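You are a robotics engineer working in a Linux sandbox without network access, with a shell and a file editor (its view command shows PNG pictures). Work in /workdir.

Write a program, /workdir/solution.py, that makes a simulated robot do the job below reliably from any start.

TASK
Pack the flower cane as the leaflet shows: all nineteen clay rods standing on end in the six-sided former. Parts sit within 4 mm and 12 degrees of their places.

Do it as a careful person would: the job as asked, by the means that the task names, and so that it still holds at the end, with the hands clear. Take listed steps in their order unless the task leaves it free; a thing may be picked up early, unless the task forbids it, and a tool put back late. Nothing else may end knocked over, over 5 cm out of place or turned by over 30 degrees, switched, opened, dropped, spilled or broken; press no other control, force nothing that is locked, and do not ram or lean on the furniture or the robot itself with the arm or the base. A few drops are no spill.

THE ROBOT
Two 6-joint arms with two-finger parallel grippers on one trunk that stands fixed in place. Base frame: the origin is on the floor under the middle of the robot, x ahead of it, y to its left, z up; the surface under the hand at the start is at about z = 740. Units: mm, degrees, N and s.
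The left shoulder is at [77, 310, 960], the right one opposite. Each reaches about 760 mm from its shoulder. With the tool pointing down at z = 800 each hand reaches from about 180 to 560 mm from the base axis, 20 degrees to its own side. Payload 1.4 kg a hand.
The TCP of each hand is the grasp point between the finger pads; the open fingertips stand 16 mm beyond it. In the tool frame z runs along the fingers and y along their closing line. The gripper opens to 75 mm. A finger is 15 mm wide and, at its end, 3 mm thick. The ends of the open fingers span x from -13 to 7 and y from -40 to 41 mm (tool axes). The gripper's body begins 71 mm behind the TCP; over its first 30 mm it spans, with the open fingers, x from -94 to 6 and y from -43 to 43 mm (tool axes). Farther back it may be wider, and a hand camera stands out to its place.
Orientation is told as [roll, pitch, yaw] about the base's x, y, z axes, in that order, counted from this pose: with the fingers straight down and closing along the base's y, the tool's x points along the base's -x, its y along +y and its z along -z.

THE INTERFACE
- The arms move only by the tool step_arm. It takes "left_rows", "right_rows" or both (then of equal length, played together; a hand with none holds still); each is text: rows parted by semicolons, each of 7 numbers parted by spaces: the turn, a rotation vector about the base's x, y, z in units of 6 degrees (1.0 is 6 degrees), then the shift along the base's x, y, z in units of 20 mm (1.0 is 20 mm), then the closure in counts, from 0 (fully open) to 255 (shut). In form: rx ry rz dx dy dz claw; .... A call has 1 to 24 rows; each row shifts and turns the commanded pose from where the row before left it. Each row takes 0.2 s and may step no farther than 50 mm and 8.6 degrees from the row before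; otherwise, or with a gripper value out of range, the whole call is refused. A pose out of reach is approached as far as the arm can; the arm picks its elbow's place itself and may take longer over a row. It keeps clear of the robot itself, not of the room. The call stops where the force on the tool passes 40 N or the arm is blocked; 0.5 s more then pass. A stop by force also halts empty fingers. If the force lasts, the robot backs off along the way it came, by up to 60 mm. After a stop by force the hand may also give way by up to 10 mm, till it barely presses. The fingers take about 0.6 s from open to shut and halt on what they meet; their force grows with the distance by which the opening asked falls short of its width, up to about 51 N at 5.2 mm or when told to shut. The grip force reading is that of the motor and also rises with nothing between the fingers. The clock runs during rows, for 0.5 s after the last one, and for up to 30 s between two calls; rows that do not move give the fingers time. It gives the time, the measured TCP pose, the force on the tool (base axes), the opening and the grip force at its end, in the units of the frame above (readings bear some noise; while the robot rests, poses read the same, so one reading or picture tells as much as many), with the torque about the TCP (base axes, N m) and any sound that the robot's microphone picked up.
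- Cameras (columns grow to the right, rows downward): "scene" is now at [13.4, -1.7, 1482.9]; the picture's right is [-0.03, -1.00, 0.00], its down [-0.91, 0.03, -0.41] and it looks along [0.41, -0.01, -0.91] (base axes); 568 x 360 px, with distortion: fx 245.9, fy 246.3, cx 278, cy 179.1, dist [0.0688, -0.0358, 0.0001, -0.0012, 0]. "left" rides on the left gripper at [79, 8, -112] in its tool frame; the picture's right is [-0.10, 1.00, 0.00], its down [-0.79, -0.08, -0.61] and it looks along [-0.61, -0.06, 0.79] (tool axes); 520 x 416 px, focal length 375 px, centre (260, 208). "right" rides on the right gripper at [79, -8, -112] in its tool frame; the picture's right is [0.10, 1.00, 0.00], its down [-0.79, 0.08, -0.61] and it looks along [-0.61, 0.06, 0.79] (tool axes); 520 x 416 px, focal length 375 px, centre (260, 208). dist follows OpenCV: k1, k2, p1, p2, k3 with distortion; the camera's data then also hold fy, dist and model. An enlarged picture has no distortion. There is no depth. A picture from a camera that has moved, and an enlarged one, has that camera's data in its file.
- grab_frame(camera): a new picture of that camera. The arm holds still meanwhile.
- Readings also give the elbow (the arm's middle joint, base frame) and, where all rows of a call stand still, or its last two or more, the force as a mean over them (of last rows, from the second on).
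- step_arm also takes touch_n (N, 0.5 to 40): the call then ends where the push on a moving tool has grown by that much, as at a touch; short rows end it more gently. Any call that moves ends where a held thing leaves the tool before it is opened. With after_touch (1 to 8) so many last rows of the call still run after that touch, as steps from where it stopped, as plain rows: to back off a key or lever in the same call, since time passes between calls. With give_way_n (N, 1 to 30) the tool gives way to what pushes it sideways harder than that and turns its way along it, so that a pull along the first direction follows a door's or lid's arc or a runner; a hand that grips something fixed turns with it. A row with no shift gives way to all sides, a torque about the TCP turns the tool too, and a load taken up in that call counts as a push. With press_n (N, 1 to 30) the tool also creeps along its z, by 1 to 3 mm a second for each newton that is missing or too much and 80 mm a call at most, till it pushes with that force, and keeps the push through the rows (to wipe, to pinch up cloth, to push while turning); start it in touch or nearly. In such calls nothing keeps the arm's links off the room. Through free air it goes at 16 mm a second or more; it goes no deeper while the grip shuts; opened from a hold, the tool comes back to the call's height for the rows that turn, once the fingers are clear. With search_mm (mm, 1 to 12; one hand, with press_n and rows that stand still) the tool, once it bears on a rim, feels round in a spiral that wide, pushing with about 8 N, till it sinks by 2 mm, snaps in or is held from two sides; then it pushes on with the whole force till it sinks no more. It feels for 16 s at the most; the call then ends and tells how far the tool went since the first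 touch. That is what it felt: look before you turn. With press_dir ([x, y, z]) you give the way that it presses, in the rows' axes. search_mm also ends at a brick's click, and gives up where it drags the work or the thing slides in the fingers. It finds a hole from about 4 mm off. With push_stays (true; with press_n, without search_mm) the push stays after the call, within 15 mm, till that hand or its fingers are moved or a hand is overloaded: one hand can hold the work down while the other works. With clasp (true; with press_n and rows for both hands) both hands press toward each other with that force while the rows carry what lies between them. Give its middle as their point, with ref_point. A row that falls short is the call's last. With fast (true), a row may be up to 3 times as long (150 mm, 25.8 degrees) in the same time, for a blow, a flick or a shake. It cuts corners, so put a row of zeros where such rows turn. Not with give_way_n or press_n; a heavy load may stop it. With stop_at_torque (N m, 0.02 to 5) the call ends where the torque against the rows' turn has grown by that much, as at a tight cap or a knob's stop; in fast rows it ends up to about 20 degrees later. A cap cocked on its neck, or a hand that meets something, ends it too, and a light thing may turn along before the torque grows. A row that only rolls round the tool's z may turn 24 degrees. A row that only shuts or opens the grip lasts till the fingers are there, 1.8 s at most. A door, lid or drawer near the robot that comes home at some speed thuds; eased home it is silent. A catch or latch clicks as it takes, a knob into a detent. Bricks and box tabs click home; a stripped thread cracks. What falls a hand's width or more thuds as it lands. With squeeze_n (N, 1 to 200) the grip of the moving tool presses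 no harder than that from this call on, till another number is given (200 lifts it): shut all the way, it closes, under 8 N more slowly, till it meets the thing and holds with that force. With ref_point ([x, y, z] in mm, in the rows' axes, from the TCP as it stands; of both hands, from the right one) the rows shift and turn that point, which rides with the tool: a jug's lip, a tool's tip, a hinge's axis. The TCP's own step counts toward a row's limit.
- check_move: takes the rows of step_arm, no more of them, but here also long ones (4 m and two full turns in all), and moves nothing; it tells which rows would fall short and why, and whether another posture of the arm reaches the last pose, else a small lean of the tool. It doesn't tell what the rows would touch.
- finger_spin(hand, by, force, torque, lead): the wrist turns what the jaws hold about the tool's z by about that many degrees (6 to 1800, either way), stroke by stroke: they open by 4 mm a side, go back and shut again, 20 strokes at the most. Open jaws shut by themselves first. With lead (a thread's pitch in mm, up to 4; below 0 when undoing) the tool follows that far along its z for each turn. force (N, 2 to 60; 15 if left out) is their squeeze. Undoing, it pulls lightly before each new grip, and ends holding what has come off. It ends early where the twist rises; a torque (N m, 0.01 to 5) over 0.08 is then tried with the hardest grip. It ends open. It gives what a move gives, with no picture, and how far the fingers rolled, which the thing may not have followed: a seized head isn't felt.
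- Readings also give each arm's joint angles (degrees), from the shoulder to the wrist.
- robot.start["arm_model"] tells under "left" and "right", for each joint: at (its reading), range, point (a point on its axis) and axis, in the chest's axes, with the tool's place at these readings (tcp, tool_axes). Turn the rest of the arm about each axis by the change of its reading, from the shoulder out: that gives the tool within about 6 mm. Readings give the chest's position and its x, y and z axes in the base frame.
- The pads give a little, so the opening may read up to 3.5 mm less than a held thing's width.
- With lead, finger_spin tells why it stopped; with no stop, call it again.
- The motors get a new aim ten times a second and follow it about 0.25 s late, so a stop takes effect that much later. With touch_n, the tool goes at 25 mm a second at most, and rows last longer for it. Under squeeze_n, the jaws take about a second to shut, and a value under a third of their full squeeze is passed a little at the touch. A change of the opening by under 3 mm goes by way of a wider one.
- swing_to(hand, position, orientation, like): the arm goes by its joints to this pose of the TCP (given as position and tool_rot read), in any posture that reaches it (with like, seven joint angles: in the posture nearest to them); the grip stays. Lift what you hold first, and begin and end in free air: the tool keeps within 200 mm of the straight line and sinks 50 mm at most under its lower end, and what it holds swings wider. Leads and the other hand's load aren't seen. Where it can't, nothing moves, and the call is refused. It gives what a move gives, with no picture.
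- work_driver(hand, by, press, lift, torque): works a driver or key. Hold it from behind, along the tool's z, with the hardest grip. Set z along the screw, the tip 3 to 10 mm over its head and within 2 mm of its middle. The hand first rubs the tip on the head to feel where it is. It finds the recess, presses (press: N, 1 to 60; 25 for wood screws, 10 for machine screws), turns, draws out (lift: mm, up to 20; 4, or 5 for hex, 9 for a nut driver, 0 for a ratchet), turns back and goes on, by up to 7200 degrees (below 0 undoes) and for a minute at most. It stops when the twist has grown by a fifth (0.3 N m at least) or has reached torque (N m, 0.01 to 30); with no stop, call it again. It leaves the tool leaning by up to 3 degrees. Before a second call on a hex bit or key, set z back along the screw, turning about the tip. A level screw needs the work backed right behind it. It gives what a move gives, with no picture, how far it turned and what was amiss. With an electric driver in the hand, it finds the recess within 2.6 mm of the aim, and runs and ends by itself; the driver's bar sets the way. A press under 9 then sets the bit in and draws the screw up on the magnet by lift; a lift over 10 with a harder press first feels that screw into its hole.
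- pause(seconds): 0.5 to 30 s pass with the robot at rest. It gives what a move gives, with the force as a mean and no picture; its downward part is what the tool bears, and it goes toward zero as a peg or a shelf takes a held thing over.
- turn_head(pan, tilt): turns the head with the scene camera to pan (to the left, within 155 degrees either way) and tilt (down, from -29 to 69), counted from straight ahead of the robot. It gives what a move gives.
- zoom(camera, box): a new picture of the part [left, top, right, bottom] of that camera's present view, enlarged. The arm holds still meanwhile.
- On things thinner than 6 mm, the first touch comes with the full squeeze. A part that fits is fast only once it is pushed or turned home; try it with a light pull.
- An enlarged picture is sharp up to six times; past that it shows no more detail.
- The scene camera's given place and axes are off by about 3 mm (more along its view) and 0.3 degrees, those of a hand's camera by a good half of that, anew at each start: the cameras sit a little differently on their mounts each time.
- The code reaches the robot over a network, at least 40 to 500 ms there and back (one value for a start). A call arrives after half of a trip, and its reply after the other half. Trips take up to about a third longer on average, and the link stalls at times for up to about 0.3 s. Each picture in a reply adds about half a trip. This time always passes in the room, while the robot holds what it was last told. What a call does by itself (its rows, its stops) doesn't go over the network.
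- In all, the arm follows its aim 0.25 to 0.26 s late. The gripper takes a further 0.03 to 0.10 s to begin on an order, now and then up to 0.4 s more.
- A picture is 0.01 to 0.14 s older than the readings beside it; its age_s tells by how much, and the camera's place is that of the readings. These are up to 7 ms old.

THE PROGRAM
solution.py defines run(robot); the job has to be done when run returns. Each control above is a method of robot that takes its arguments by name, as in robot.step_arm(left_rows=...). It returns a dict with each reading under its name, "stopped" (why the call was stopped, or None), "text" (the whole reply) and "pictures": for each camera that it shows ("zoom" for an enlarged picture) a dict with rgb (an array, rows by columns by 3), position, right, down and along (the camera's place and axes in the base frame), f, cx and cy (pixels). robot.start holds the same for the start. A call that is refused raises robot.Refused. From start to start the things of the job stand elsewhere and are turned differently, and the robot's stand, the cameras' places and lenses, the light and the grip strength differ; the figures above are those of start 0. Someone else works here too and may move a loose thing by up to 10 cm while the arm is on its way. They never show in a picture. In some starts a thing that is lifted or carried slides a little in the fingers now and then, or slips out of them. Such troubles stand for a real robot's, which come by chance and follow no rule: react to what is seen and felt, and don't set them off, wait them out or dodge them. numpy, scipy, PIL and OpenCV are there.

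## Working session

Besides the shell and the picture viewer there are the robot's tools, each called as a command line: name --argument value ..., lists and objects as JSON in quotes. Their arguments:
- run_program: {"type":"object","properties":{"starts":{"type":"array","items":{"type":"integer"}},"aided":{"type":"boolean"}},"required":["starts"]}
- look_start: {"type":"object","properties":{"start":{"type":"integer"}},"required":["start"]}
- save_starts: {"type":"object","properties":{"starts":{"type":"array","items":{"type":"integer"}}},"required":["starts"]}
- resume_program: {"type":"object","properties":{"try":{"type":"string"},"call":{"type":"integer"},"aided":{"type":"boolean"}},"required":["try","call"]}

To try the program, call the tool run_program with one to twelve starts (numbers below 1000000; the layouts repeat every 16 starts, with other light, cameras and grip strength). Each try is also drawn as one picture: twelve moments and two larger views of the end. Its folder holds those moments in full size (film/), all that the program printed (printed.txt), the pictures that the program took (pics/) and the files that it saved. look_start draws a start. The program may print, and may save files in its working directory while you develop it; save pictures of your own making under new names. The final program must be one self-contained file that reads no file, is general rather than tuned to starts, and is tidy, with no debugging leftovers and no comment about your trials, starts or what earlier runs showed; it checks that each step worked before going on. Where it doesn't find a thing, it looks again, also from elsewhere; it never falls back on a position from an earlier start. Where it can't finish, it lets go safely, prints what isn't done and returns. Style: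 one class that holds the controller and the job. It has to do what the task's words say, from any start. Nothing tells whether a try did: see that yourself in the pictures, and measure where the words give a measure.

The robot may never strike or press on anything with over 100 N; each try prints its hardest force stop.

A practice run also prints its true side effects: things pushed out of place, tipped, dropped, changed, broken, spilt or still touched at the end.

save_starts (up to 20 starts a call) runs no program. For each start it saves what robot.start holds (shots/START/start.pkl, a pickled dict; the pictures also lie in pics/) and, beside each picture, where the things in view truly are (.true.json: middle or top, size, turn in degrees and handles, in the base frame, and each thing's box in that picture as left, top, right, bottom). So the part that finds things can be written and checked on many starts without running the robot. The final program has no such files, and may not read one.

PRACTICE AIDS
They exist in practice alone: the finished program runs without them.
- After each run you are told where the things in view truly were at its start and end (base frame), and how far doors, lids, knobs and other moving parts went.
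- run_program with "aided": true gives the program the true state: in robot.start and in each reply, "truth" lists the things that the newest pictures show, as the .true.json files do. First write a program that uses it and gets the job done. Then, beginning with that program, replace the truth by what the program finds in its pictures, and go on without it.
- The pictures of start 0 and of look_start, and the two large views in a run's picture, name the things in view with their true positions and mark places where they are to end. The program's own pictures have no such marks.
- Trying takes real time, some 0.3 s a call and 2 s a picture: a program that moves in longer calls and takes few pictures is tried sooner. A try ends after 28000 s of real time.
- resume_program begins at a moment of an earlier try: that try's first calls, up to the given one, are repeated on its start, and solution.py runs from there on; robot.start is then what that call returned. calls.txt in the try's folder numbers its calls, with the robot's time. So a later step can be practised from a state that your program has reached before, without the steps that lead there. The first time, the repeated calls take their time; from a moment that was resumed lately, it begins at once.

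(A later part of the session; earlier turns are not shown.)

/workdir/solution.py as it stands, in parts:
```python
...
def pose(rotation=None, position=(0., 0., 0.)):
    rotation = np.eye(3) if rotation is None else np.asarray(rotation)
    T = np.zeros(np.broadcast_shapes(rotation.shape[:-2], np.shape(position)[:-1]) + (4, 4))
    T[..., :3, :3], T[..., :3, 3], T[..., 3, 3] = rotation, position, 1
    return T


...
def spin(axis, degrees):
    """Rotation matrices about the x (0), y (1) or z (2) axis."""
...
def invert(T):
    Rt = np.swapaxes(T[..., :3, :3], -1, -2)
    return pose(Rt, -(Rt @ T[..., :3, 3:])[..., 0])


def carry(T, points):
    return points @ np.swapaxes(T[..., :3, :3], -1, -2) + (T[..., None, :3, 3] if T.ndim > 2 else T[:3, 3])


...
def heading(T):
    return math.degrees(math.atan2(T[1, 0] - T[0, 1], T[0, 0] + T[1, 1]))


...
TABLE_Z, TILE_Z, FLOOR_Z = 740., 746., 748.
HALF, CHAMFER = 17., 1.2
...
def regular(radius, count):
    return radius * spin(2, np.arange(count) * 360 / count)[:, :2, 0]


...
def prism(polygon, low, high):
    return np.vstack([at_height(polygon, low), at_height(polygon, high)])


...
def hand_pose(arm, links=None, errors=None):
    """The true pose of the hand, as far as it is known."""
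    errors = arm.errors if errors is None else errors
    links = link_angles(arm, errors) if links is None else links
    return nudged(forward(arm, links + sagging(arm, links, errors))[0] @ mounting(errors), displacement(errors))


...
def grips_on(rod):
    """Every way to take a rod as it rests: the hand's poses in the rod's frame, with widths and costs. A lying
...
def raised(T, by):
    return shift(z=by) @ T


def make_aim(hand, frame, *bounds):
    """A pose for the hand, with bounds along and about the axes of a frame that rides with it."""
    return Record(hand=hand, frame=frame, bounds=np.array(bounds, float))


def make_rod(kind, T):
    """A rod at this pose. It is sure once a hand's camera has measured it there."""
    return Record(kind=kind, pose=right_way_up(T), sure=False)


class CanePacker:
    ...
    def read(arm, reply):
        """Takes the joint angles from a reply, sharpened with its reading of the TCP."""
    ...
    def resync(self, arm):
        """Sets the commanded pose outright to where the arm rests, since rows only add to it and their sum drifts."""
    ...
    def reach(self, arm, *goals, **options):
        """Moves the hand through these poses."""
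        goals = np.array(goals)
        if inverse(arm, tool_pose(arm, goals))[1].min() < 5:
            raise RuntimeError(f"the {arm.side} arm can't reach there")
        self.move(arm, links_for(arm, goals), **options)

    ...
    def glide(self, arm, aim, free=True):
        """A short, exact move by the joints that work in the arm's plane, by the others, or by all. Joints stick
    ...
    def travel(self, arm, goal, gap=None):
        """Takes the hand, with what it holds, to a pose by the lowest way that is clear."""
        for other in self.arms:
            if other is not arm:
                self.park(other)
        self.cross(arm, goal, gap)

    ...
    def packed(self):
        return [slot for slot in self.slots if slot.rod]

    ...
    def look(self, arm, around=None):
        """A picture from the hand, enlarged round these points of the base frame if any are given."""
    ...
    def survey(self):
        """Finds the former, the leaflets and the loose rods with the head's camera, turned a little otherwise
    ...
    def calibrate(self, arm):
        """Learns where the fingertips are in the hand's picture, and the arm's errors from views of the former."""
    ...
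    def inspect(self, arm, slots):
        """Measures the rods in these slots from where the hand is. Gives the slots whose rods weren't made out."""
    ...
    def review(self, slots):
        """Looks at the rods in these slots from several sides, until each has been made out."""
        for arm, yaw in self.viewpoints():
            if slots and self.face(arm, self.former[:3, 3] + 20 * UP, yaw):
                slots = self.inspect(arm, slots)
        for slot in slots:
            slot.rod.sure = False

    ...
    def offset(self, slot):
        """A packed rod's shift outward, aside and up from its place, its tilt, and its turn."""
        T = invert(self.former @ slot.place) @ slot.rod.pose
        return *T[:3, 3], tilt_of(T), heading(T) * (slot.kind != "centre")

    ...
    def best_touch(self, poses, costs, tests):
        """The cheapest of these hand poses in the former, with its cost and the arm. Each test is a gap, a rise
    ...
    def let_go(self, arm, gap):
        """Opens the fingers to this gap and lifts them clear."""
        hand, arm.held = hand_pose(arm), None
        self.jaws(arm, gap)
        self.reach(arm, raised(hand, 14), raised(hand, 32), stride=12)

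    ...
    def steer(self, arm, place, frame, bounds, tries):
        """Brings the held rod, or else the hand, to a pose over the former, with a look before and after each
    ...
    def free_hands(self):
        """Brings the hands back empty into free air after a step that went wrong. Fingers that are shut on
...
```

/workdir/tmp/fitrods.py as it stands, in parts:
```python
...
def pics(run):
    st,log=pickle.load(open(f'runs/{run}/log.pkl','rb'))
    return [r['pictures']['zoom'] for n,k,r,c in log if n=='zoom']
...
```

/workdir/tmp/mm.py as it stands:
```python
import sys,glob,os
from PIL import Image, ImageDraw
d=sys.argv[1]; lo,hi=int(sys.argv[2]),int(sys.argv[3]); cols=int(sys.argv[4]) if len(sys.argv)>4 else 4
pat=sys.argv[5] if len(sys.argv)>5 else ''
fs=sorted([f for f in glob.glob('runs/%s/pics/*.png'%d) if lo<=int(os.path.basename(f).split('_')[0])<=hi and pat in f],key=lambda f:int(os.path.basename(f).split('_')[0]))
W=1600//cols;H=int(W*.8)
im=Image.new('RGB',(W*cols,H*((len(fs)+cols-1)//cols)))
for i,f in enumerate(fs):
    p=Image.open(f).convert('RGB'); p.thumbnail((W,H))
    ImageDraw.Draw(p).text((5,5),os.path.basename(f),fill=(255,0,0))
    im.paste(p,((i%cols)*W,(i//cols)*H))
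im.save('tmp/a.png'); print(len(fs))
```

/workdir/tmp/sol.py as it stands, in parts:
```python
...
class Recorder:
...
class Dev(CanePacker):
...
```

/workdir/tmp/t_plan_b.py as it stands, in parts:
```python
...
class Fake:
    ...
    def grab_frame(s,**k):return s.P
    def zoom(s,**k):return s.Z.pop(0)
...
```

View /workdir/tmp/a.png

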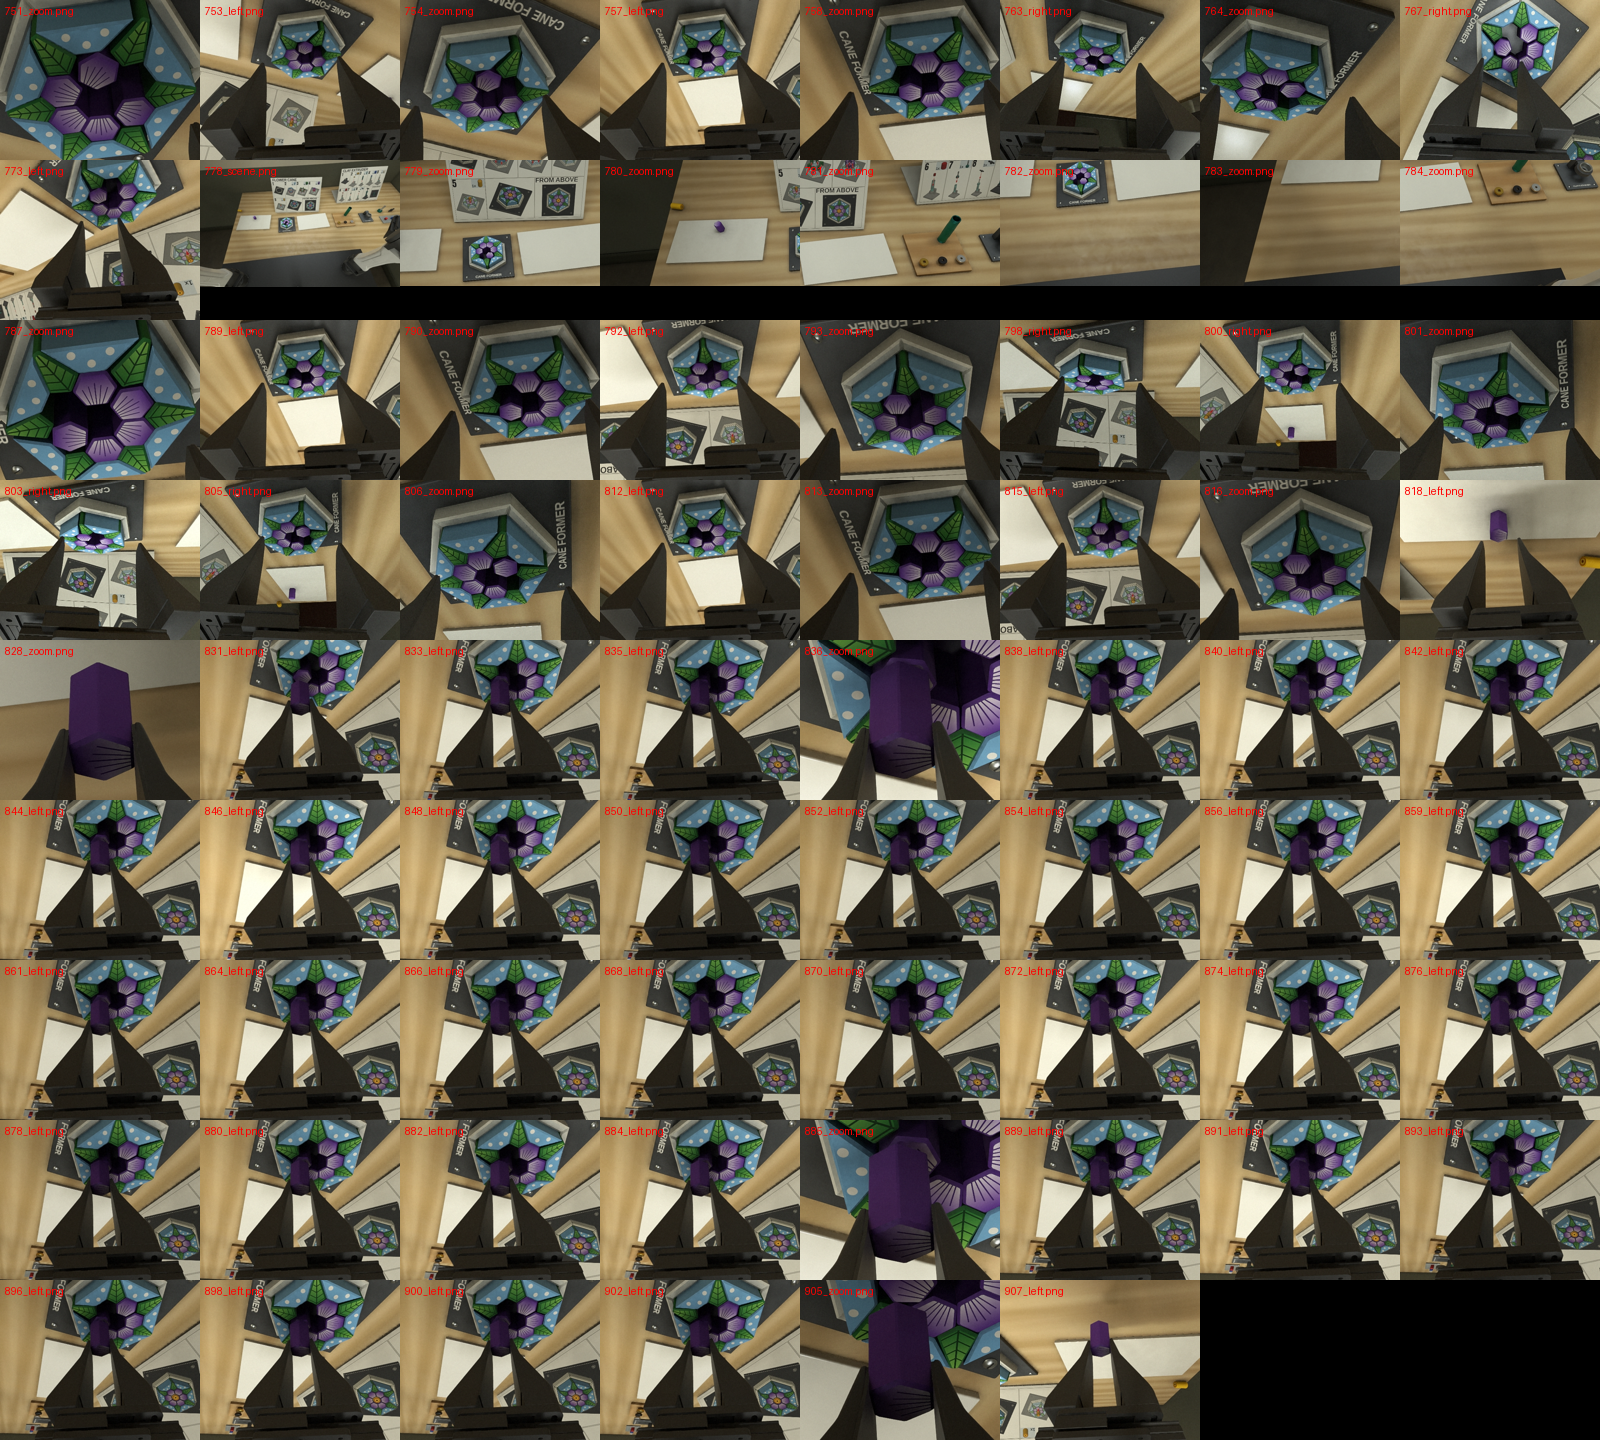

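View /workdir/tmp/b.png

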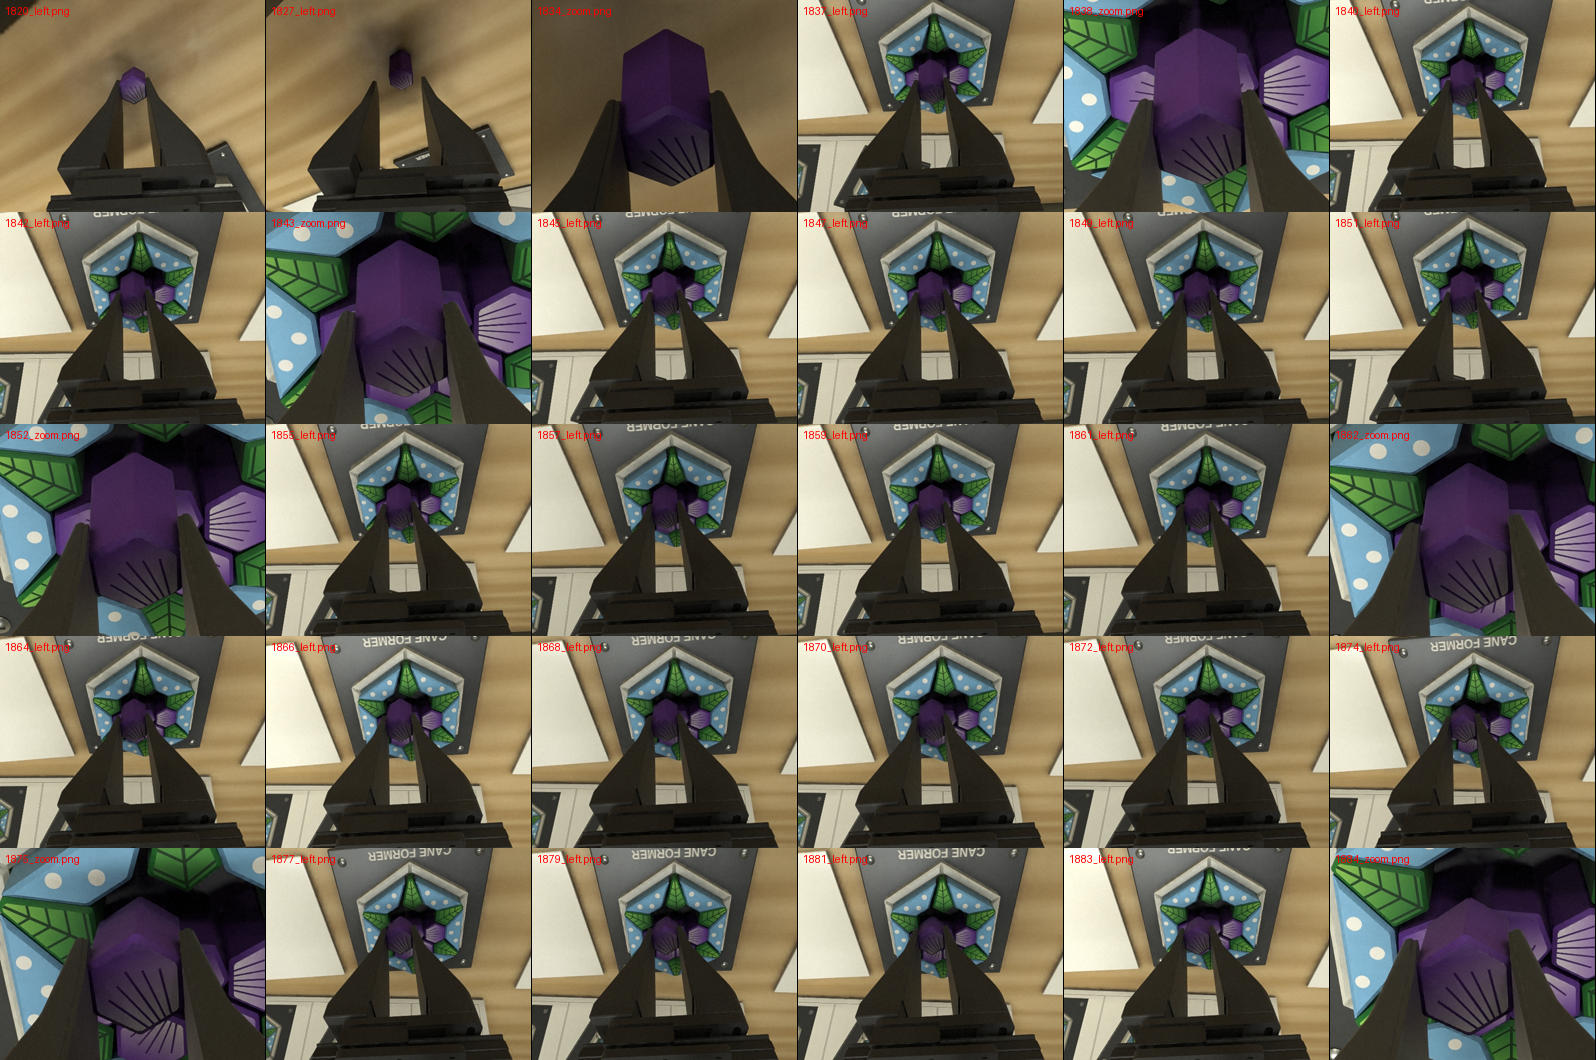

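```bash
cd /workdir; sed -n 86,96p src/a_geo.py; sed -n 217,237p src/a_geo.py; sed -n 299,325p src/a_geo.py; sed -n 290,372p src/b_vis.py; sed -n 44,60p src/c_kin.py; sed -n 104,116p src/c_kin.py; sed -n 1,22p src/d_job.py
```

```text
# ---------------------------------------------------------------- shapes

OUTLINE, CREASE, PRINT = range(3)
KINDS = ("filler", "leaf", "petal", "centre")
NO_CLAY = len(KINDS)
TABLE_Z, TILE_Z, FLOOR_Z = 740., 746., 748.
HALF, CHAMFER = 17., 1.2
WALL_INNER, WALL_OUTER, WALL_HEIGHT, PLATE = 45.2, 53.1, 15.85, 74.6
CARD_HEIGHT, CARD_LEAN = 304., 26.


FORMER = former_shape()
RODS = {
    "filler": rod_shape(
        "filler", mirrored([(7.21, 22.72), (-7.21, 6.39)]),
        grips=[(0, 0, 0, 0), (90, 6.8, 0, 3)], rests=[0, 180, 138.6, -138.6],
        rings=[(3.14, 9.05, 2.04, 1), (3.14, -9.05, 2.04, 1), (-2.01, 0, 2.04, 1)]),
    "leaf": rod_shape(
        "leaf", mirrored([(13.47, 1.954), (-7.56, 9.02), (-13.47, 0)]),
        grips=[(0, 0, 0, 0), (71.4, -4, -.8, .3), (-71.4, -4, .8, .3)], rests=[71.4, -71.4, 146.8, -146.8],
        lines=[(-9, 0, 10.5, 0, .42)] + [(5.389 * k - 9.97, 1.2, 5.389 * k - 10.755 + .655 * y, y, .337)
                                         for k, y in enumerate((6, 4.8, 3.4, 2.1))]),
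    "petal": rod_shape(
        "petal", mirrored([(9.63, 6.31), (0.01, 11.15), (-9.63, 5.59)]),
        grips=[(0, 0, 0, 0), (61.6, 0, .2, .3), (-61.6, 0, -.2, .3)], rests=[0, 180, 63.3, -63.3, 120, -120],
        lines=[(-6.87, 0, 3.6, 0, .28), (-6.87, 1.7, 2.13, 3.05, .28), (-6.87, 3.5, .43, 6.08, .28)]),
    "centre": rod_shape(
        "centre", regular(9.66, 24),
        grips=[(a, 0, 0, 0) for a in range(0, 180, 15)], rests=[0],
        rings=[(0, 0, 2.65, -1), (0, 0, 5.37, 1), (0, 0, 7.27, -1)]),
}
END_OVER_END = pose(spin(0, 180))


def slot_poses():
    """Where each rod belongs in the former's frame, in the leaflet's order."""
    rings = (("filler", 37.5, 30, 6), ("leaf", 37.4, 0, 6), ("petal", 20.2, 30, 6), ("centre", 0, 0, 1))
    return [(kind, pose(spin(2, first + 60 * k)) @ shift(radius, 0, HALF))
            for kind, radius, first, count in rings for k in range(count)]


def room_around(kind, T, others, offsets):
    """The free play of an upright rod at T, shifted by each offset along its own x and y, among the
    other (kind, pose) rods and the walls. All poses are in the former's frame."""
    def outline(k, P):
        return carry(P, at_height(RODS[k].section, 0))[:, :2]

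    own, moves = outline(kind, T), offsets @ T[:2, :2].T
    walls = normals(regular(1, 6))
    room = (WALL_INNER - (own @ walls.T).max(0) - moves @ walls.T).min(1)
    for other in itertools.starmap(outline, others):
        sense = [np.sign(np.linalg.det([p[1] - p[0], p[2] - p[1]])) for p in (own, other)]
        axes = np.vstack([sense[0] * normals(own), -sense[1] * normals(other)])
        room = np.minimum(room, ((other @ axes.T).min(0) - (own @ axes.T).max(0) - moves @ axes.T).max(1))
    return room


def pale_inward(view, kind, T, expected):
    """A rod's pose, put right if it is a petal's. Its outline is much the same after each sixth of a turn, but the
    purple of its end face deepens outward. Where that face is hardly seen, the expected pose decides."""
    if kind != "petal":
        return T
    eye, disc = carry(invert(T), view.pose[:3, 3]), np.vstack([regular(r, 6 * r) for r in range(1, 8)])
    spots = shows(view, carry(T, at_height(disc, HALF * np.sign(eye[2]))))[None]
    red, green, blue = sample(view.image, spots)[0].T + 2
    seen = within(view, spots[0]) & (sample(view.covered, spots)[0] == 0)
    slope = np.linalg.lstsq(np.c_[disc, np.ones(len(disc))][seen], np.log((red + blue) / green)[seen], rcond=None)[0]
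    trust = np.clip(10 * (abs(eye[2]) - HALF) / np.linalg.norm(eye) - 1, 0, 1) * (seen.mean() > .6)
    x, y = trust * slope[:2] + .007 * (invert(T) @ expected)[:2, 0]
    return T @ pose(spin(2, 60 * round(math.degrees(math.atan2(y, x)) / 60)))


def rest_poses(kind, x, y, ground, lying=True):
    yaws = [0] if kind == "centre" else range(0, 360, 10)
    poses = [resting(kind, None, yaw, x, y, ground) for yaw in yaws]
    if lying:
        sides = [side for side in RODS[kind].rests if side >= 0]
        poses += [resting(kind, side, yaw, x, y, ground) for side in sides
                  for yaw in range(0, 180 if side in (0, 180) else 360, 12)]
    return poses


def fit_resting(view, kind, guesses, reach, others):
    """The fits of a rod that rests level, from among the guesses, best first."""
    ranked = match_outlines(view, clay_patch(view, kind), kind, guesses, reach)
    tried, fits = [], []
    for area, share, T in ranked:
        if len(tried) == 6 or area < .85 * ranked[0][0] or share < .2:
            break
        if all(np.linalg.norm(turn_of(T[:3, :3] @ other[:3, :3].T)) >= 22 for other in tried):
            tried.append(T)
            prior = firmness(6, [1, 1, 1 if kind == "centre" and stands(T) else 10])
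            fit = track(view, RODS[kind], T, prior, (7, 5, 3, 2, 2), others)
            fit.pose = pose(spin(2, heading(fit.pose @ invert(T))) @ T[:3, :3], fit.pose[:3, 3])
            fit.score = fit.support + area / ranked[0][0]
            fits.append(fit)
    return sorted(fits, key=lambda fit: -fit.score)


def fit_askew(view, evidence, kind, places, reach, others):
    """The best fit of a rod near one of the places, turned in any way."""
    leans = [(tilt, yaw) for tilt in range(0, 90, 18)
             for yaw in np.linspace(0, 360, min(1 + tilt // 3, 18), endpoint=False)]
    leans += [(90, yaw) for yaw in range(0, 180, 18)]
    turns = [spin(2, yaw) @ spin(1, tilt) @ spin(2, twist - yaw) for tilt, yaw in leans
             for twist in (range(0, 360, 24) if kind != "centre" else [0])]
    ranked = [found for place in places
              for found in match_outlines(view, evidence, kind, pose(turns, place), reach)[:40]]
    fits = [track(view, RODS[kind], T, firmness(12, 12), (14, 10, 7, 5, 3, 2, 2), others) for _, _, T in ranked]
    return max(fits, key=lambda fit: fit.support * fit.count / (fit.count + 20))


def overlap(kind, T, solids):
    """How deep a rod at this pose would reach into other solids."""
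    points = carry(T, RODS[kind].skin)
    return max([0] + [-(points @ planes[:, :3].T + planes[:, 3]).max(1).min() for planes in solids])


def fit_packed(view, kind, T, place, others):
    """The fit of a rod in the former that stood at T, and may since have shifted, turned or tipped inward."""
    fits = [track(view, RODS[kind], T, firmness(1.5, [1, 1, 4]), (8, 5, 3, 2), others)]
    if (fits[0].support < .65 or tilt_of(T) > 4) and fits[0].visible >= 40:
        leans = [(0, 0)] + list(itertools.product((8, 16, 24, 32), (-50, -25, 0, 25, 50)))
        guesses = [place @ pose(spin(2, way) @ spin(1, -lean) @ spin(2, yaw - way)) for lean, way in leans
                   for yaw in (range(-21, 22, 7) if kind != "centre" else [0])]
        guesses = [guess @ shift(-.25 * tilt_of(guess)) for guess in guesses]
        reach = round(6 * view.focal[0] / np.linalg.norm(view.pose[:3, 3] - T[:3, 3]))
        starts = match_edges(view, RODS[kind], guesses, reach, others)
        for start in starts[:6] + [start for start in starts[6:] if tilt_of(start) < 4][:2]:
            prior = firmness(1.5, [1, 1, 4] if tilt_of(start) < 4 else 5)
            fits.append(track(view, RODS[kind], start, prior, (5, 3, 2, 2), others))
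    return max(fits, key=lambda fit: fit.support * fit.count / (fit.count + 10) - .004 * min(tilt_of(fit.pose), 12)
               - .1 * max(overlap(kind, fit.pose, others) - 1, 0) * (tilt_of(fit.pose) > 4))


def convincing(fit):
    return fit.support > .45 and fit.count > 20



def inverse(arm, T):
    """The joint angles for a pose of the TCP, and the elbow's bend, which is 0 out of reach."""
    w = T[..., :3, 3] - T[..., :3, :3] @ WRIST_TO_TCP - arm.shoulder
    swing = np.degrees(np.arctan2(w[..., 1], w[..., 0]))
    M = spin(2, -swing) @ T[..., :3, :3] @ FINGERS_DOWN
    pitch = np.arctan2(M[..., 0, 2], M[..., 2, 2])
    r = np.hypot(w[..., 0], w[..., 1]) - 20 - WRIST_LINK[2] * np.sin(pitch)
    z = w[..., 2] - WRIST_LINK[2] * np.cos(pitch)
    a, b = UPPER_ARM[2], np.linalg.norm(FOREARM)
    bend = np.arccos(np.clip((r * r + z * z - a * a - b * b) / (2 * a * b), -1, 1))
    lean = np.arctan2(r, z) - np.arctan2(b * np.sin(bend), a + b * np.cos(bend))
    elbow = bend - math.atan2(FOREARM[0], FOREARM[2])
    side, roll = -np.arcsin(np.clip(M[..., 1, 2], -1, 1)), np.arctan2(M[..., 1, 0], M[..., 1, 1])
    return np.stack([swing, *np.degrees([lean, elbow, pitch - lean - elbow, side, roll])], -1), np.degrees(bend)



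def strain(arm, H):
    """How awkward these hand poses are for the arm: infinite where it can't work at them."""
    joints, bend = inverse(arm, tool_pose(arm, H))
    joints = joints - arm.errors[ZERO]
    spare = np.minimum(joints - JOINT_LIMITS[0], JOINT_LIMITS[1] - joints).min(-1)
    room = (carry(H, OUTLIERS[:, :3])[..., ::2] - OUTLIERS[:, 3:]).max(-1).min(-1)
    cost = ((np.maximum(56 - bend, 0) / 12) ** 2 + (np.maximum(14 - spare, 0) / 6) ** 2 + (joints[..., 4] / 60) ** 2
            + (np.maximum(38 - room, 0) / 10) ** 2)
    return np.where((bend > 25) & (spare > 4) & (room > 20), cost, np.inf)




# ---------------------------------------------------------------- the job

SQUEEZE = 6.
EMPTY_GAP = 5.
JAW_PLAY, TIGHT_PLAY = 15., 9.
STAGING_COST = 4.5
SETBACKS = 30

# For each kind: how far beyond its place a rod is pushed outward, and by how much it may fall short of that
# or be off to the side when it is let go.
SEATING = {"filler": (.6, 1.1, .65), "leaf": (1., 1.6, .9), "petal": (2., 2., 1.1), "centre": (0., 1.5, 1.5)}

# A packed rod is mended if it is farther inward, outward, aside or up than this, or more tilted or turned.
# Until the cane is whole, the rods have to leave room for those that follow.
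FAULTS = {"filler": (1.5, 4, 5, 3, 7, 5), "leaf": (1.5, 4, 3.3, 3, 7, 6), "petal": (1, 4, 3, 3, 7, 7)}
LAST_FAULTS = (3.5, 3.5, 3.5, 3, 9, 11)

# How far outward of its place the fingers centre to pinch a rod, and their gap then: a petal is pinched
# together with the filler behind it.
PINCHES = {"filler": (.6, 14.4), "leaf": (1., 26.9), "petal": (8.7, 33.7)}
```

```bash
cd /workdir; sed -n 606,624p runs/032_start318/calls.txt | tr '\n' ';'; echo; sed -n 153,200p src/c_kin.py; grep -n "def survey" -A32 src/d_job.py | grep -v '#D' | cut -c1-170
```

```text
606 1290.7 s grab_frame;607 1293.3 s step_arm;608 1293.4 s grab_frame;609 1296.3 s step_arm;610 1299.4 s step_arm;611 1299.5 s grab_frame;612 1300.3 s step_arm;613 1301.7 s step_arm;614 1304.8 s step_arm;615 1304.9 s zoom;616 1309.8 s step_arm;617 1310.6 s swing_to;618 1310.6 s grab_frame;619 1314.2 s step_arm;620 1317.2 s step_arm;621 1317.2 s grab_frame;622 1320.1 s step_arm;623 1320.9 s step_arm;624 1326.8 s step_arm;
def lean_cost(H):
    """A hand that leans far sees less, above all when it leans away from its camera."""
    tilt = np.degrees(np.arcsin(np.clip(-H[..., 2, 0], -1, 1)))
    return (np.maximum(tilt - 10, 0) / 25) ** 2 + (np.maximum(-tilt, 0) / 22) ** 2


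def grips_on(rod):
    """Every way to take a rod as it rests: the hand's poses in the rod's frame, with widths and costs. A lying
    rod is taken across or by its ends; a filler across only if its thin wings are off the ground."""
    body, T = RODS[rod.kind], rod.pose
    corners, axis = carry(T, body.corners), T[:3, 2]
    top = corners[:, 2].max()
    if stands(T):
        corners = corners[corners[:, 2] > T[2, 3]]
        depth = 11. if rod.kind == "filler" else 8.
        to_top = 13 * np.sign(axis[2]) * axis
        ways = [(T[:3, :3] @ spin(2, angle)[:, 0], carry(T, np.array([x, y, 0])) + to_top, depth, cost)
                for angle, x, y, cost in body.grips]
    else:
        off_ground = 1. if rod.kind in ("filler", "leaf") else 2.5
        depth = top - (corners[:, 2] - axis[2] * body.corners[:, 2]).min() - off_ground
        wings = carry(T, np.array([(7., 22, 0), (7, -22, 0)]))[:, 2].min() - corners[:, 2].min()
        ways = [(np.cross(UP, axis), T[:3, 3] + along * axis, depth - along * axis[2], 0) for along in (-9, -4, 4, 9)
                if rod.kind != "filler" or wings + along * axis[2] > 7]
        ways.append((axis, T[:3, 3], top - T[2, 3] + 2, 1 if abs(axis[2]) < .45 else 6))
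    tilts = np.arange(-45, 56, 5)
    pad = np.insert(np.vstack([dotted(PAD * s + (1 - s) * PAD.mean(0), 1) for s in (1, .8, .6)]), 1, 0, axis=1)
    pads = carry(level_pose(0, tilts, (0, 0, 0)), pad)
    lowest = pads[..., 2].min(1)
    poses, widths, costs = [], [], []
    for (closing, middle, depth, cost), sign in itertools.product(ways, (1, -1)):
        used = pads[..., 2] < lowest[:, None] + min(depth, 10)
        ahead = (pads[..., 0] * used).sum(1) / used.sum(1)
        across = sign * unit(closing * [1, 1, 0])
        span, front = corners @ across, np.cross(across, UP)
        middle = (middle + across * ((span.max() + span.min()) / 2 - middle @ across)) * [1, 1, 0]
        tips = middle - np.outer(ahead, front) + np.outer(top - depth - lowest, UP)
        poses.append(invert(T) @ level_pose(math.degrees(math.atan2(front[1], front[0])), tilts, tips))
        widths += [np.ptp(span)] * len(tilts)
        costs += [cost] * len(tilts)
    return Record(poses=np.vstack(poses), widths=np.array(widths), costs=np.array(costs, float))


def grip_depths(grips):
    """How far the fingers reach down past the top of an upright rod."""
    return HALF - carry(grips.poses, FINGER[0])[..., 2].min(-1)
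302:    def survey(self):
303-        """Finds the former, the leaflets and the loose rods with the head's camera, turned a little otherwise
304-        after each setback."""
305-        self.withdraw()
306-        pan, tilt = ((0, 57), (6, 55), (-6, 59), (-5, 54), (5, 60))[self.setbacks % 5]
307-        self.robot.turn_head(pan=pan, tilt=tilt)
308-        picture = self.robot.grab_frame(camera="scene")["pictures"]["scene"]
309-        gains = colour_gains(make_view(picture, np.ones(3)))
310-        whole, parts = make_view(picture, gains), []
311-        for x, y in itertools.product((570, 320), (0, 390, -390)):
312-            half = whole.size / 6
313-            middle = np.clip(shows(whole, (x, y, TILE_Z + HALF)), half, whole.size - half)
314-            frame = np.r_[middle - half, middle + half].astype(int).tolist()
315-            parts.append(make_view(self.robot.zoom(camera="scene", box=frame)["pictures"]["zoom"], gains))
316-        if self.former is None:
317-            contrast, T = spot_former(whole)
318-            view = min(parts, key=lambda part: np.abs(shows(part, T[:3, 3]) / part.size - .5).max())
319-            fit = track(view, FORMER, T, firmness([8, 8, .05], [.05, .05, 5]), (6, 4, 3, 2))
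320-            if contrast < .35 or fit.support < .3:
321-                raise RuntimeError("the former isn't in view")
322-            self.former = pose(spin(2, heading(fit.pose)), (*fit.pose[:2, 3], FLOOR_Z))
323-        self.cards = max(spot_leaflets(whole), self.cards, key=len)
324-        self.clutter = [card_points(card) for card in self.cards] + spot_barrels(whole, self.former)
325-        self.spots = level_spots(whole, self.former)
326-        self.loose = []
327-        cane = carry(self.former, prism(regular(56, 6), 10, 2 * HALF))
328-        for kind in KINDS:
329-            found = [(fit - .25 * sum(miss.kind == kind and apart(miss.pose, T) < 15 for miss in self.misses), T)
330-                     for view in parts if self.missing(kind) > 0
331-                     for fit, T in spot_rods(view, kind, paint(self.decoys(view), shows(view, cane)))]
332-            for fit, T in sorted(found, key=lambda f: -f[0]):
333-                if fit > .3 and self.missing(kind) > 0 and all(apart(T, rod.pose) > 14 for rod in self.stock(kind)):
334-                    self.loose.append(make_rod(kind, T))
```

```bash
cd /workdir; cp -r src src_032; python build.py final tmp/chk.py; cmp tmp/chk.py solution.py && echo src_is_final
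cat > tmp/exp_base.py <<'E'

import os


def setup(robot, centre=(465, 50), empty=()):
    global RNG, LOG
    LOG = open('log.txt', 'w')
    rec = Recorder(robot); pics = {}
    for c in ('scene', 'left', 'right'):
        r = robot.grab_frame(camera=c); pics[c] = r['pictures'][c]
    rec.start = dict(robot.start); rec.start.update({k: v for k, v in r.items() if k != 'pictures'}); rec.start['pictures'] = pics
    RNG = np.random.default_rng(1)
    job = Dev(rec); job.snaps = []
    job.former = pose(None, (*centre, FLOOR_Z))
    for i, slot in enumerate(job.slots):
        if i not in empty:
            slot.rod = make_rod(slot.kind, job.former @ slot.place)
    for arm in job.arms:
        arm.claw = int(round(255 * (1 - arm.gap / 75)))
    return job, rec


def show(job, slot, tag):
    print(len(job.robot.calls), tag, slot.rod.sure, np.round(job.offset(slot), 1), flush=True)


def finish(job, rec):
    pickle.dump((rec.start, rec.calls, job.moves, job.snaps), open('log.pkl', 'wb'))
E
cat > tmp/exp1.py <<'E'


def run(robot):
    robot.zoom(camera="left", box=[170, 40, 400, 224])
    job, rec = setup(robot, empty=(15, 18))
    try:
        for arm in job.arms:
            job.resync(arm)
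        job.free_hands()
        robot.zoom(camera="left", box=[170, 0, 400, 184])
        job.survey()
        job.calibrate(job.arms[0]); job.calibrate(job.arms[1])
        job.review(job.packed())
        for s in job.packed(): show(job, s, s.kind)
        slot = job.slots[14]
        for trial, (gap, depth) in enumerate(((7, 0), (7, 2))):
            turn = job.offset(slot)[4]
            if abs(turn) < 8: break
            top = pose(spin(2, heading(slot.rod.pose)), slot.rod.pose[:3, 3])
            grips = grips_on(make_rod("centre", np.eye(4))).poses
            poses = raised(top, 6 - depth) @ grips
            lean = np.degrees(np.arccos(-poses[:, 2, 2]))
            cost, arm, goal = job.best_touch(poses, lean / 10, [(gap, 6 + depth, slot.rod)])
            print('twist', turn, cost, arm.side, np.degrees(np.arccos(-goal[2, 2])))
            frame = pose(top[:3, :3], goal[:3, 3])
            job.travel(arm, raised(goal, 24), gap)
            job.resync(arm)
            job.steer(arm, raised(goal, 17), raised(frame, 17), (1.2, 1.2, 3, 1.5, 1.5, 1.5), 2)
            job.glide(arm, make_aim(goal, frame, .6, 1, 1, 2, 2, 2), False)
            print('force', rec.calls[-1][2][arm.side + '_force'])
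            job.look(arm, carry(job.former, prism(regular(50, 6), 15, 2 * HALF)))
            here = hand_pose(arm)
            job.reach(arm, *[top @ pose(spin(2, -turn * k / 3)) @ invert(top) @ raised(here, -1) for k in (1, 2, 3)], free=False, stride=3)
            print('force', rec.calls[-1][2][arm.side + '_force'])
            job.look(arm, carry(job.former, prism(regular(50, 6), 15, 2 * HALF)))
            slot.rod.sure = False
            job.let_go(arm, gap)
            job.inspect(arm, job.packed())
            job.review([slot])
            show(job, slot, 'after twist')
    except BaseException:
        traceback.print_exc(file=__import__('sys').stdout)
    finish(job, rec)
E
python - <<'E'
s=open('src/b_vis.py').read()
s=s.replace('''for yaw in (range(-21, 22, 7) if kind != "centre" else [0])]''','''for yaw in (range(-28, 29, 7) if kind != "centre" else [0])]''')
open('src/b_vis.py','w').write(s)
E
python build.py 19 tmp/dev.py; cat tmp/dev.py tmp/exp_base.py tmp/exp1.py > solution.py; python -m py_compile solution.py
```

```text
src_is_final
```

resume_program --try "032_start318" --call 613

```text
start 318: the program ran to its end; ended at 1460 s after 80 calls; force stops 0; side effects: none; picture: runs/033_start318/film.png
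truly, at the start (base frame, mm): petal rod middle [470.0, 224.0, 763.0], turned -102.0 degrees; petal rod middle [474.0, 281.0, 763.0], turned -105.0 degrees; petal rod middle [478.0, 338.0, 763.0], turned -104.0 degrees; petal rod middle [545.0, 220.0, 763.0], turned -84.0 degrees; petal rod middle [549.0, 276.0, 763.0], turned -101.0 degrees; petal rod middle [553.0, 333.0, 763.0], turned -97.0 degrees; leaf rod middle [482.0, 397.0, 763.0], turned -105.0 degrees; leaf rod middle [557.0, 392.0, 763.0], turned -96.0 degrees; leaf rod middle [486.0, 456.0, 763.0], turned -106.0 degrees; leaf rod middle [436.0, -248.0, 763.0], turned -78.0 degrees; leaf rod middle [511.0, -246.0, 763.0], turned -89.0 degrees; leaf rod middle [325.0, -302.0, 757.0], turned 72.0 degrees; filler rod middle [430.0, -75.0, 763.0], turned -100.0 degrees; filler rod middle [432.0, -132.0, 763.0], turned -83.0 degrees; filler rod middle [434.0, -189.0, 763.0], turned -95.0 degrees; filler rod middle [509.0, -73.0, 763.0], turned -91.0 degrees
truly, at the end (base frame, mm): petal rod middle [450.0, 45.0, 765.0], turned 178.0 degrees; petal rod middle [483.0, 59.0, 765.0], turned 29.0 degrees; petal rod middle [483.0, 40.0, 765.0], turned -31.0 degrees; petal rod middle [466.0, 29.0, 765.0], turned -89.0 degrees; petal rod middle [465.0, 71.0, 765.0], turned 90.0 degrees; petal rod middle [553.0, 333.0, 763.0], turned -97.0 degrees; leaf rod middle [503.0, 50.0, 765.0], turned 0.0 degrees; leaf rod middle [485.0, 18.0, 765.0], turned -61.0 degrees; leaf rod middle [447.0, 17.0, 765.0], turned -120.0 degrees; leaf rod middle [427.0, 51.0, 765.0], turned -177.0 degrees; leaf rod middle [446.0, 83.0, 765.0], turned 120.0 degrees; leaf rod middle [485.0, 83.0, 765.0], turned 63.0 degrees; filler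 rod middle [498.0, 68.0, 765.0], turned 30.0 degrees; filler rod middle [468.0, 12.0, 765.0], turned -90.0 degrees; filler rod middle [434.0, 29.0, 765.0], turned -150.0 degrees; filler rod middle [432.0, 70.0, 765.0], turned 150.0 degrees
45 filler True [ 0.4 -1.1  0.   0.   0.3]
45 filler True [ 0.9  0.5 -0.   0.   0.1]
45 filler True [ 0.7 -0.8  0.   0.   0. ]
45 filler True [0.  2.4 0.  0.  0.2]
45 filler True [0.8 2.6 0.  0.  0.1]
45 filler True [0.8 0.7 0.  0.  0.1]
45 leaf True [ 0.6 -0.3  0.   0.   0.1]
45 leaf True [ 0.6 -0.7  0.   0.   3. ]
45 leaf True [ 0.7 -0.   0.   0.  -0. ]
45 leaf True [ 0.7 -0.6  0.   0.   3.4]
45 leaf True [0.1 1.3 0.  0.  0.4]
45 leaf True [ 0.2  1.2  0.   0.  -1. ]
45 petal True [-0.2 -1.   0.   0.  -1.5]
45 petal True [1.2 0.2 0.  0.  0.2]
45 petal True [-7.1  5.3  1.7 14.  19.9]
45 petal True [0.9 1.2 0.  0.  1.3]
45 petal True [ 1.1  0.3  0.   0.  -0.9]
twist 19.944731402121615 0.0028084884841783294 left 0.0
force [0.9, -1.0, 2.9]
force [0.9, -1.2, -0.4]
60 after twist True [-7.1  5.3  1.7 13.9 19. ]
twist 19.0007646378604 0.002442971927512522 left 0.0
force [1.7, -2.0, 3.6]
force [0.1, -2.0, 0.4]
75 after twist True [-6.9  5.5  1.6 15.1 15.4]
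```

```bash
cd /workdir; cp tmp/solution_final_030.py solution.py; python tmp/mm.py 033_start318 0 9999 5 zoom; cat runs/033_start318/log.txt | cut -c1-200 | tail -12
```

```text
19
60 1429   travel 1 5.7 [30.   21.69]
63 1437   former 1 17 0.74 984 [-0.54 -0.29  0.13  0.03 -0.02 -0.01]
63 1437   steer 0 [ 0.34  1.07 -7.74 -0.03 -0.04  0.04]
64 1441     glide [-0.14  0.73  0.54 -1.21  0.01  0.18] [-0.58 -1.17  2.38 -2.22  1.4  -0.62] miss [-0.53  0.11 -0.66  0.05  0.16  0.04]
65 1441   former 1 5 0.75 953 [ 0.05  0.42 -0.42 -0.    0.02 -0.06]
65 1441   steer 1 [-0.51 -0.3  -1.04  0.06  0.14  0.  ]
66 1444     glide [ 0.    1.55  1.53 -3.23  0.    0.  ] [ 0. -0. -0.  0.  0.  0.] miss [ 0.34 -0.6  -2.92  0.1   0.21 -0.06]
73 1452   former 1 27 0.85 1045 [ 0.18 -0.58  0.33 -0.04  0.03 -0.05]
73 1452   placed petal 150 0.31 30 [ -7.14   5.27   1.69 -12.2   -6.77  18.91] dz 0.3
73 1452   travel 1 13.1 [29.09 30.  ]
75 1460   former 1 38 0.85 1050 [ 0.4   0.42  0.28 -0.01 -0.2  -0.08]
75 1460   placed petal 150 0.52 44 [ -6.89   5.48   1.62 -12.01  -9.21  15.28] dz 0.2
```

View /workdir/tmp/a.png

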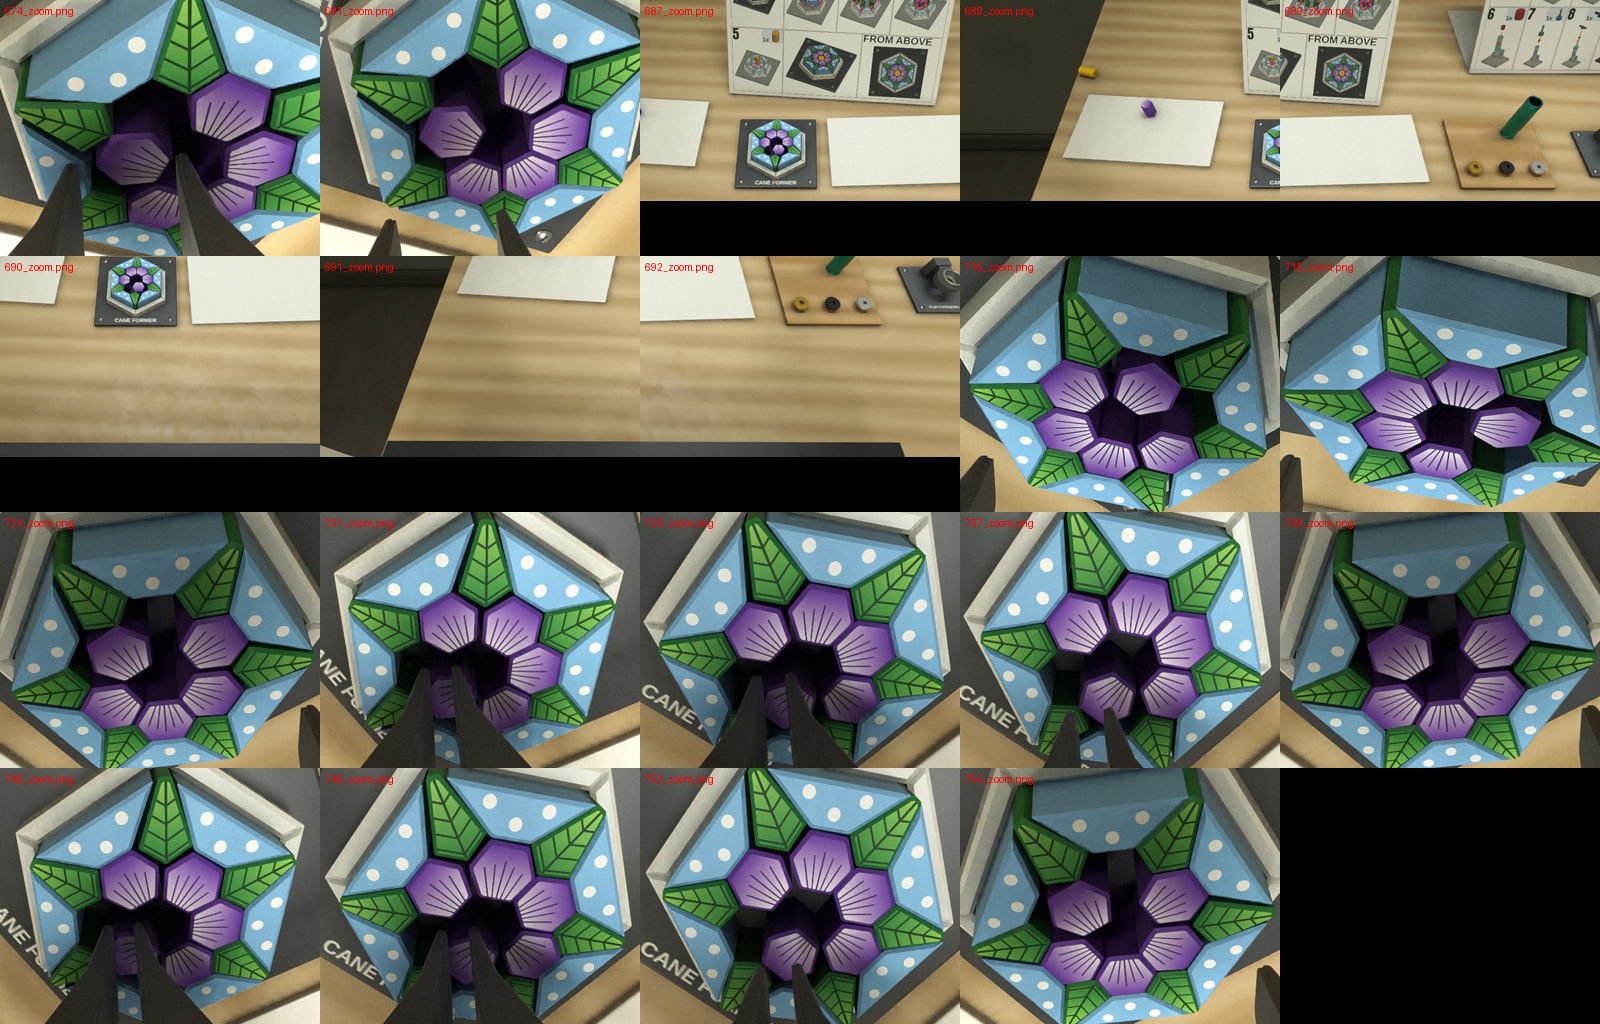

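```bash
cd /workdir; sed -i 's/empty=(15, 18)/empty=(14, 18)/; s/job.slots\[14\]/job.slots[15]/; s/((7, 0), (7, 2))/((7, 1), (7, 4), (7, 4))/' tmp/exp1.py; sed -i 's/for s in job.packed(): show(job, s, s.kind)/for s in job.packed()[12:]: show(job, s, s.kind)/' tmp/exp1.py; cat tmp/dev.py tmp/exp_base.py tmp/exp1.py > solution.py
```

```text
(no output)
```

resume_program --try "032_start318" --call 613

```text
start 318: the program ran to its end; ended at 1470 s after 91 calls; force stops 0; side effects: none; picture: runs/034_start318/film.png
truly, at the start (base frame, mm): petal rod middle [470.0, 224.0, 763.0], turned -102.0 degrees; petal rod middle [474.0, 281.0, 763.0], turned -105.0 degrees; petal rod middle [478.0, 338.0, 763.0], turned -104.0 degrees; petal rod middle [545.0, 220.0, 763.0], turned -84.0 degrees; petal rod middle [549.0, 276.0, 763.0], turned -101.0 degrees; petal rod middle [553.0, 333.0, 763.0], turned -97.0 degrees; leaf rod middle [482.0, 397.0, 763.0], turned -105.0 degrees; leaf rod middle [557.0, 392.0, 763.0], turned -96.0 degrees; leaf rod middle [486.0, 456.0, 763.0], turned -106.0 degrees; leaf rod middle [436.0, -248.0, 763.0], turned -78.0 degrees; leaf rod middle [511.0, -246.0, 763.0], turned -89.0 degrees; leaf rod middle [325.0, -302.0, 757.0], turned 72.0 degrees; filler rod middle [430.0, -75.0, 763.0], turned -100.0 degrees; filler rod middle [432.0, -132.0, 763.0], turned -83.0 degrees; filler rod middle [434.0, -189.0, 763.0], turned -95.0 degrees; filler rod middle [509.0, -73.0, 763.0], turned -91.0 degrees
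truly, at the end (base frame, mm): petal rod middle [451.0, 44.0, 765.0], turned -174.0 degrees; petal rod middle [483.0, 59.0, 765.0], turned 29.0 degrees; petal rod middle [483.0, 40.0, 765.0], turned -31.0 degrees; petal rod middle [466.0, 29.0, 765.0], turned -89.0 degrees; petal rod middle [465.0, 71.0, 765.0], turned 90.0 degrees; petal rod middle [553.0, 333.0, 763.0], turned -97.0 degrees; leaf rod middle [503.0, 50.0, 765.0], turned 0.0 degrees; leaf rod middle [485.0, 18.0, 765.0], turned -61.0 degrees; leaf rod middle [447.0, 17.0, 765.0], turned -120.0 degrees; leaf rod middle [427.0, 51.0, 765.0], turned -177.0 degrees; leaf rod middle [446.0, 83.0, 765.0], turned 120.0 degrees; leaf rod middle [485.0, 83.0, 765.0], turned 63.0 degrees; filler rod middle [498.0, 68.0, 765.0], turned 30.0 degrees; filler rod middle [468.0, 12.0, 765.0], turned -90.0 degrees; filler rod middle [434.0, 29.0, 765.0], turned -150.0 degrees; filler rod middle [432.0, 70.0, 765.0], turned 150.0 degrees
38 petal True [-0.2 -1.1  0.   0.  -1.5]
38 petal True [1.  0.1 0.  0.  0.1]
38 petal True [ -4.1  -2.8   0.    0.  -27.8]
38 petal True [1.  1.4 0.  0.  1.5]
38 petal True [ 1.2  0.2  0.   0.  -0.7]
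twist -27.827871185259713 1.0026368940597317 left 0.0
force [1.9, -1.9, 5.2]
force [-1.7, 0.0, 0.6]
56 after twist True [ -5.1  -2.7   0.    0.  -26.1]
twist -26.137788971861884 0.0025192422170157536 left 0.0
force [-1.1, 0.5, 3.6]
force [2.1, -3.1, 1.2]
71 after twist True [ -5.1  -2.2   0.    0.  -24.7]
twist -24.67075415517164 0.0025050890337384316 left 0.0
force [-0.4, -0.9, 3.0]
force [0.1, 0.5, 0.8]
86 after twist True [ -5.2  -1.8   0.    0.  -23.1]
```

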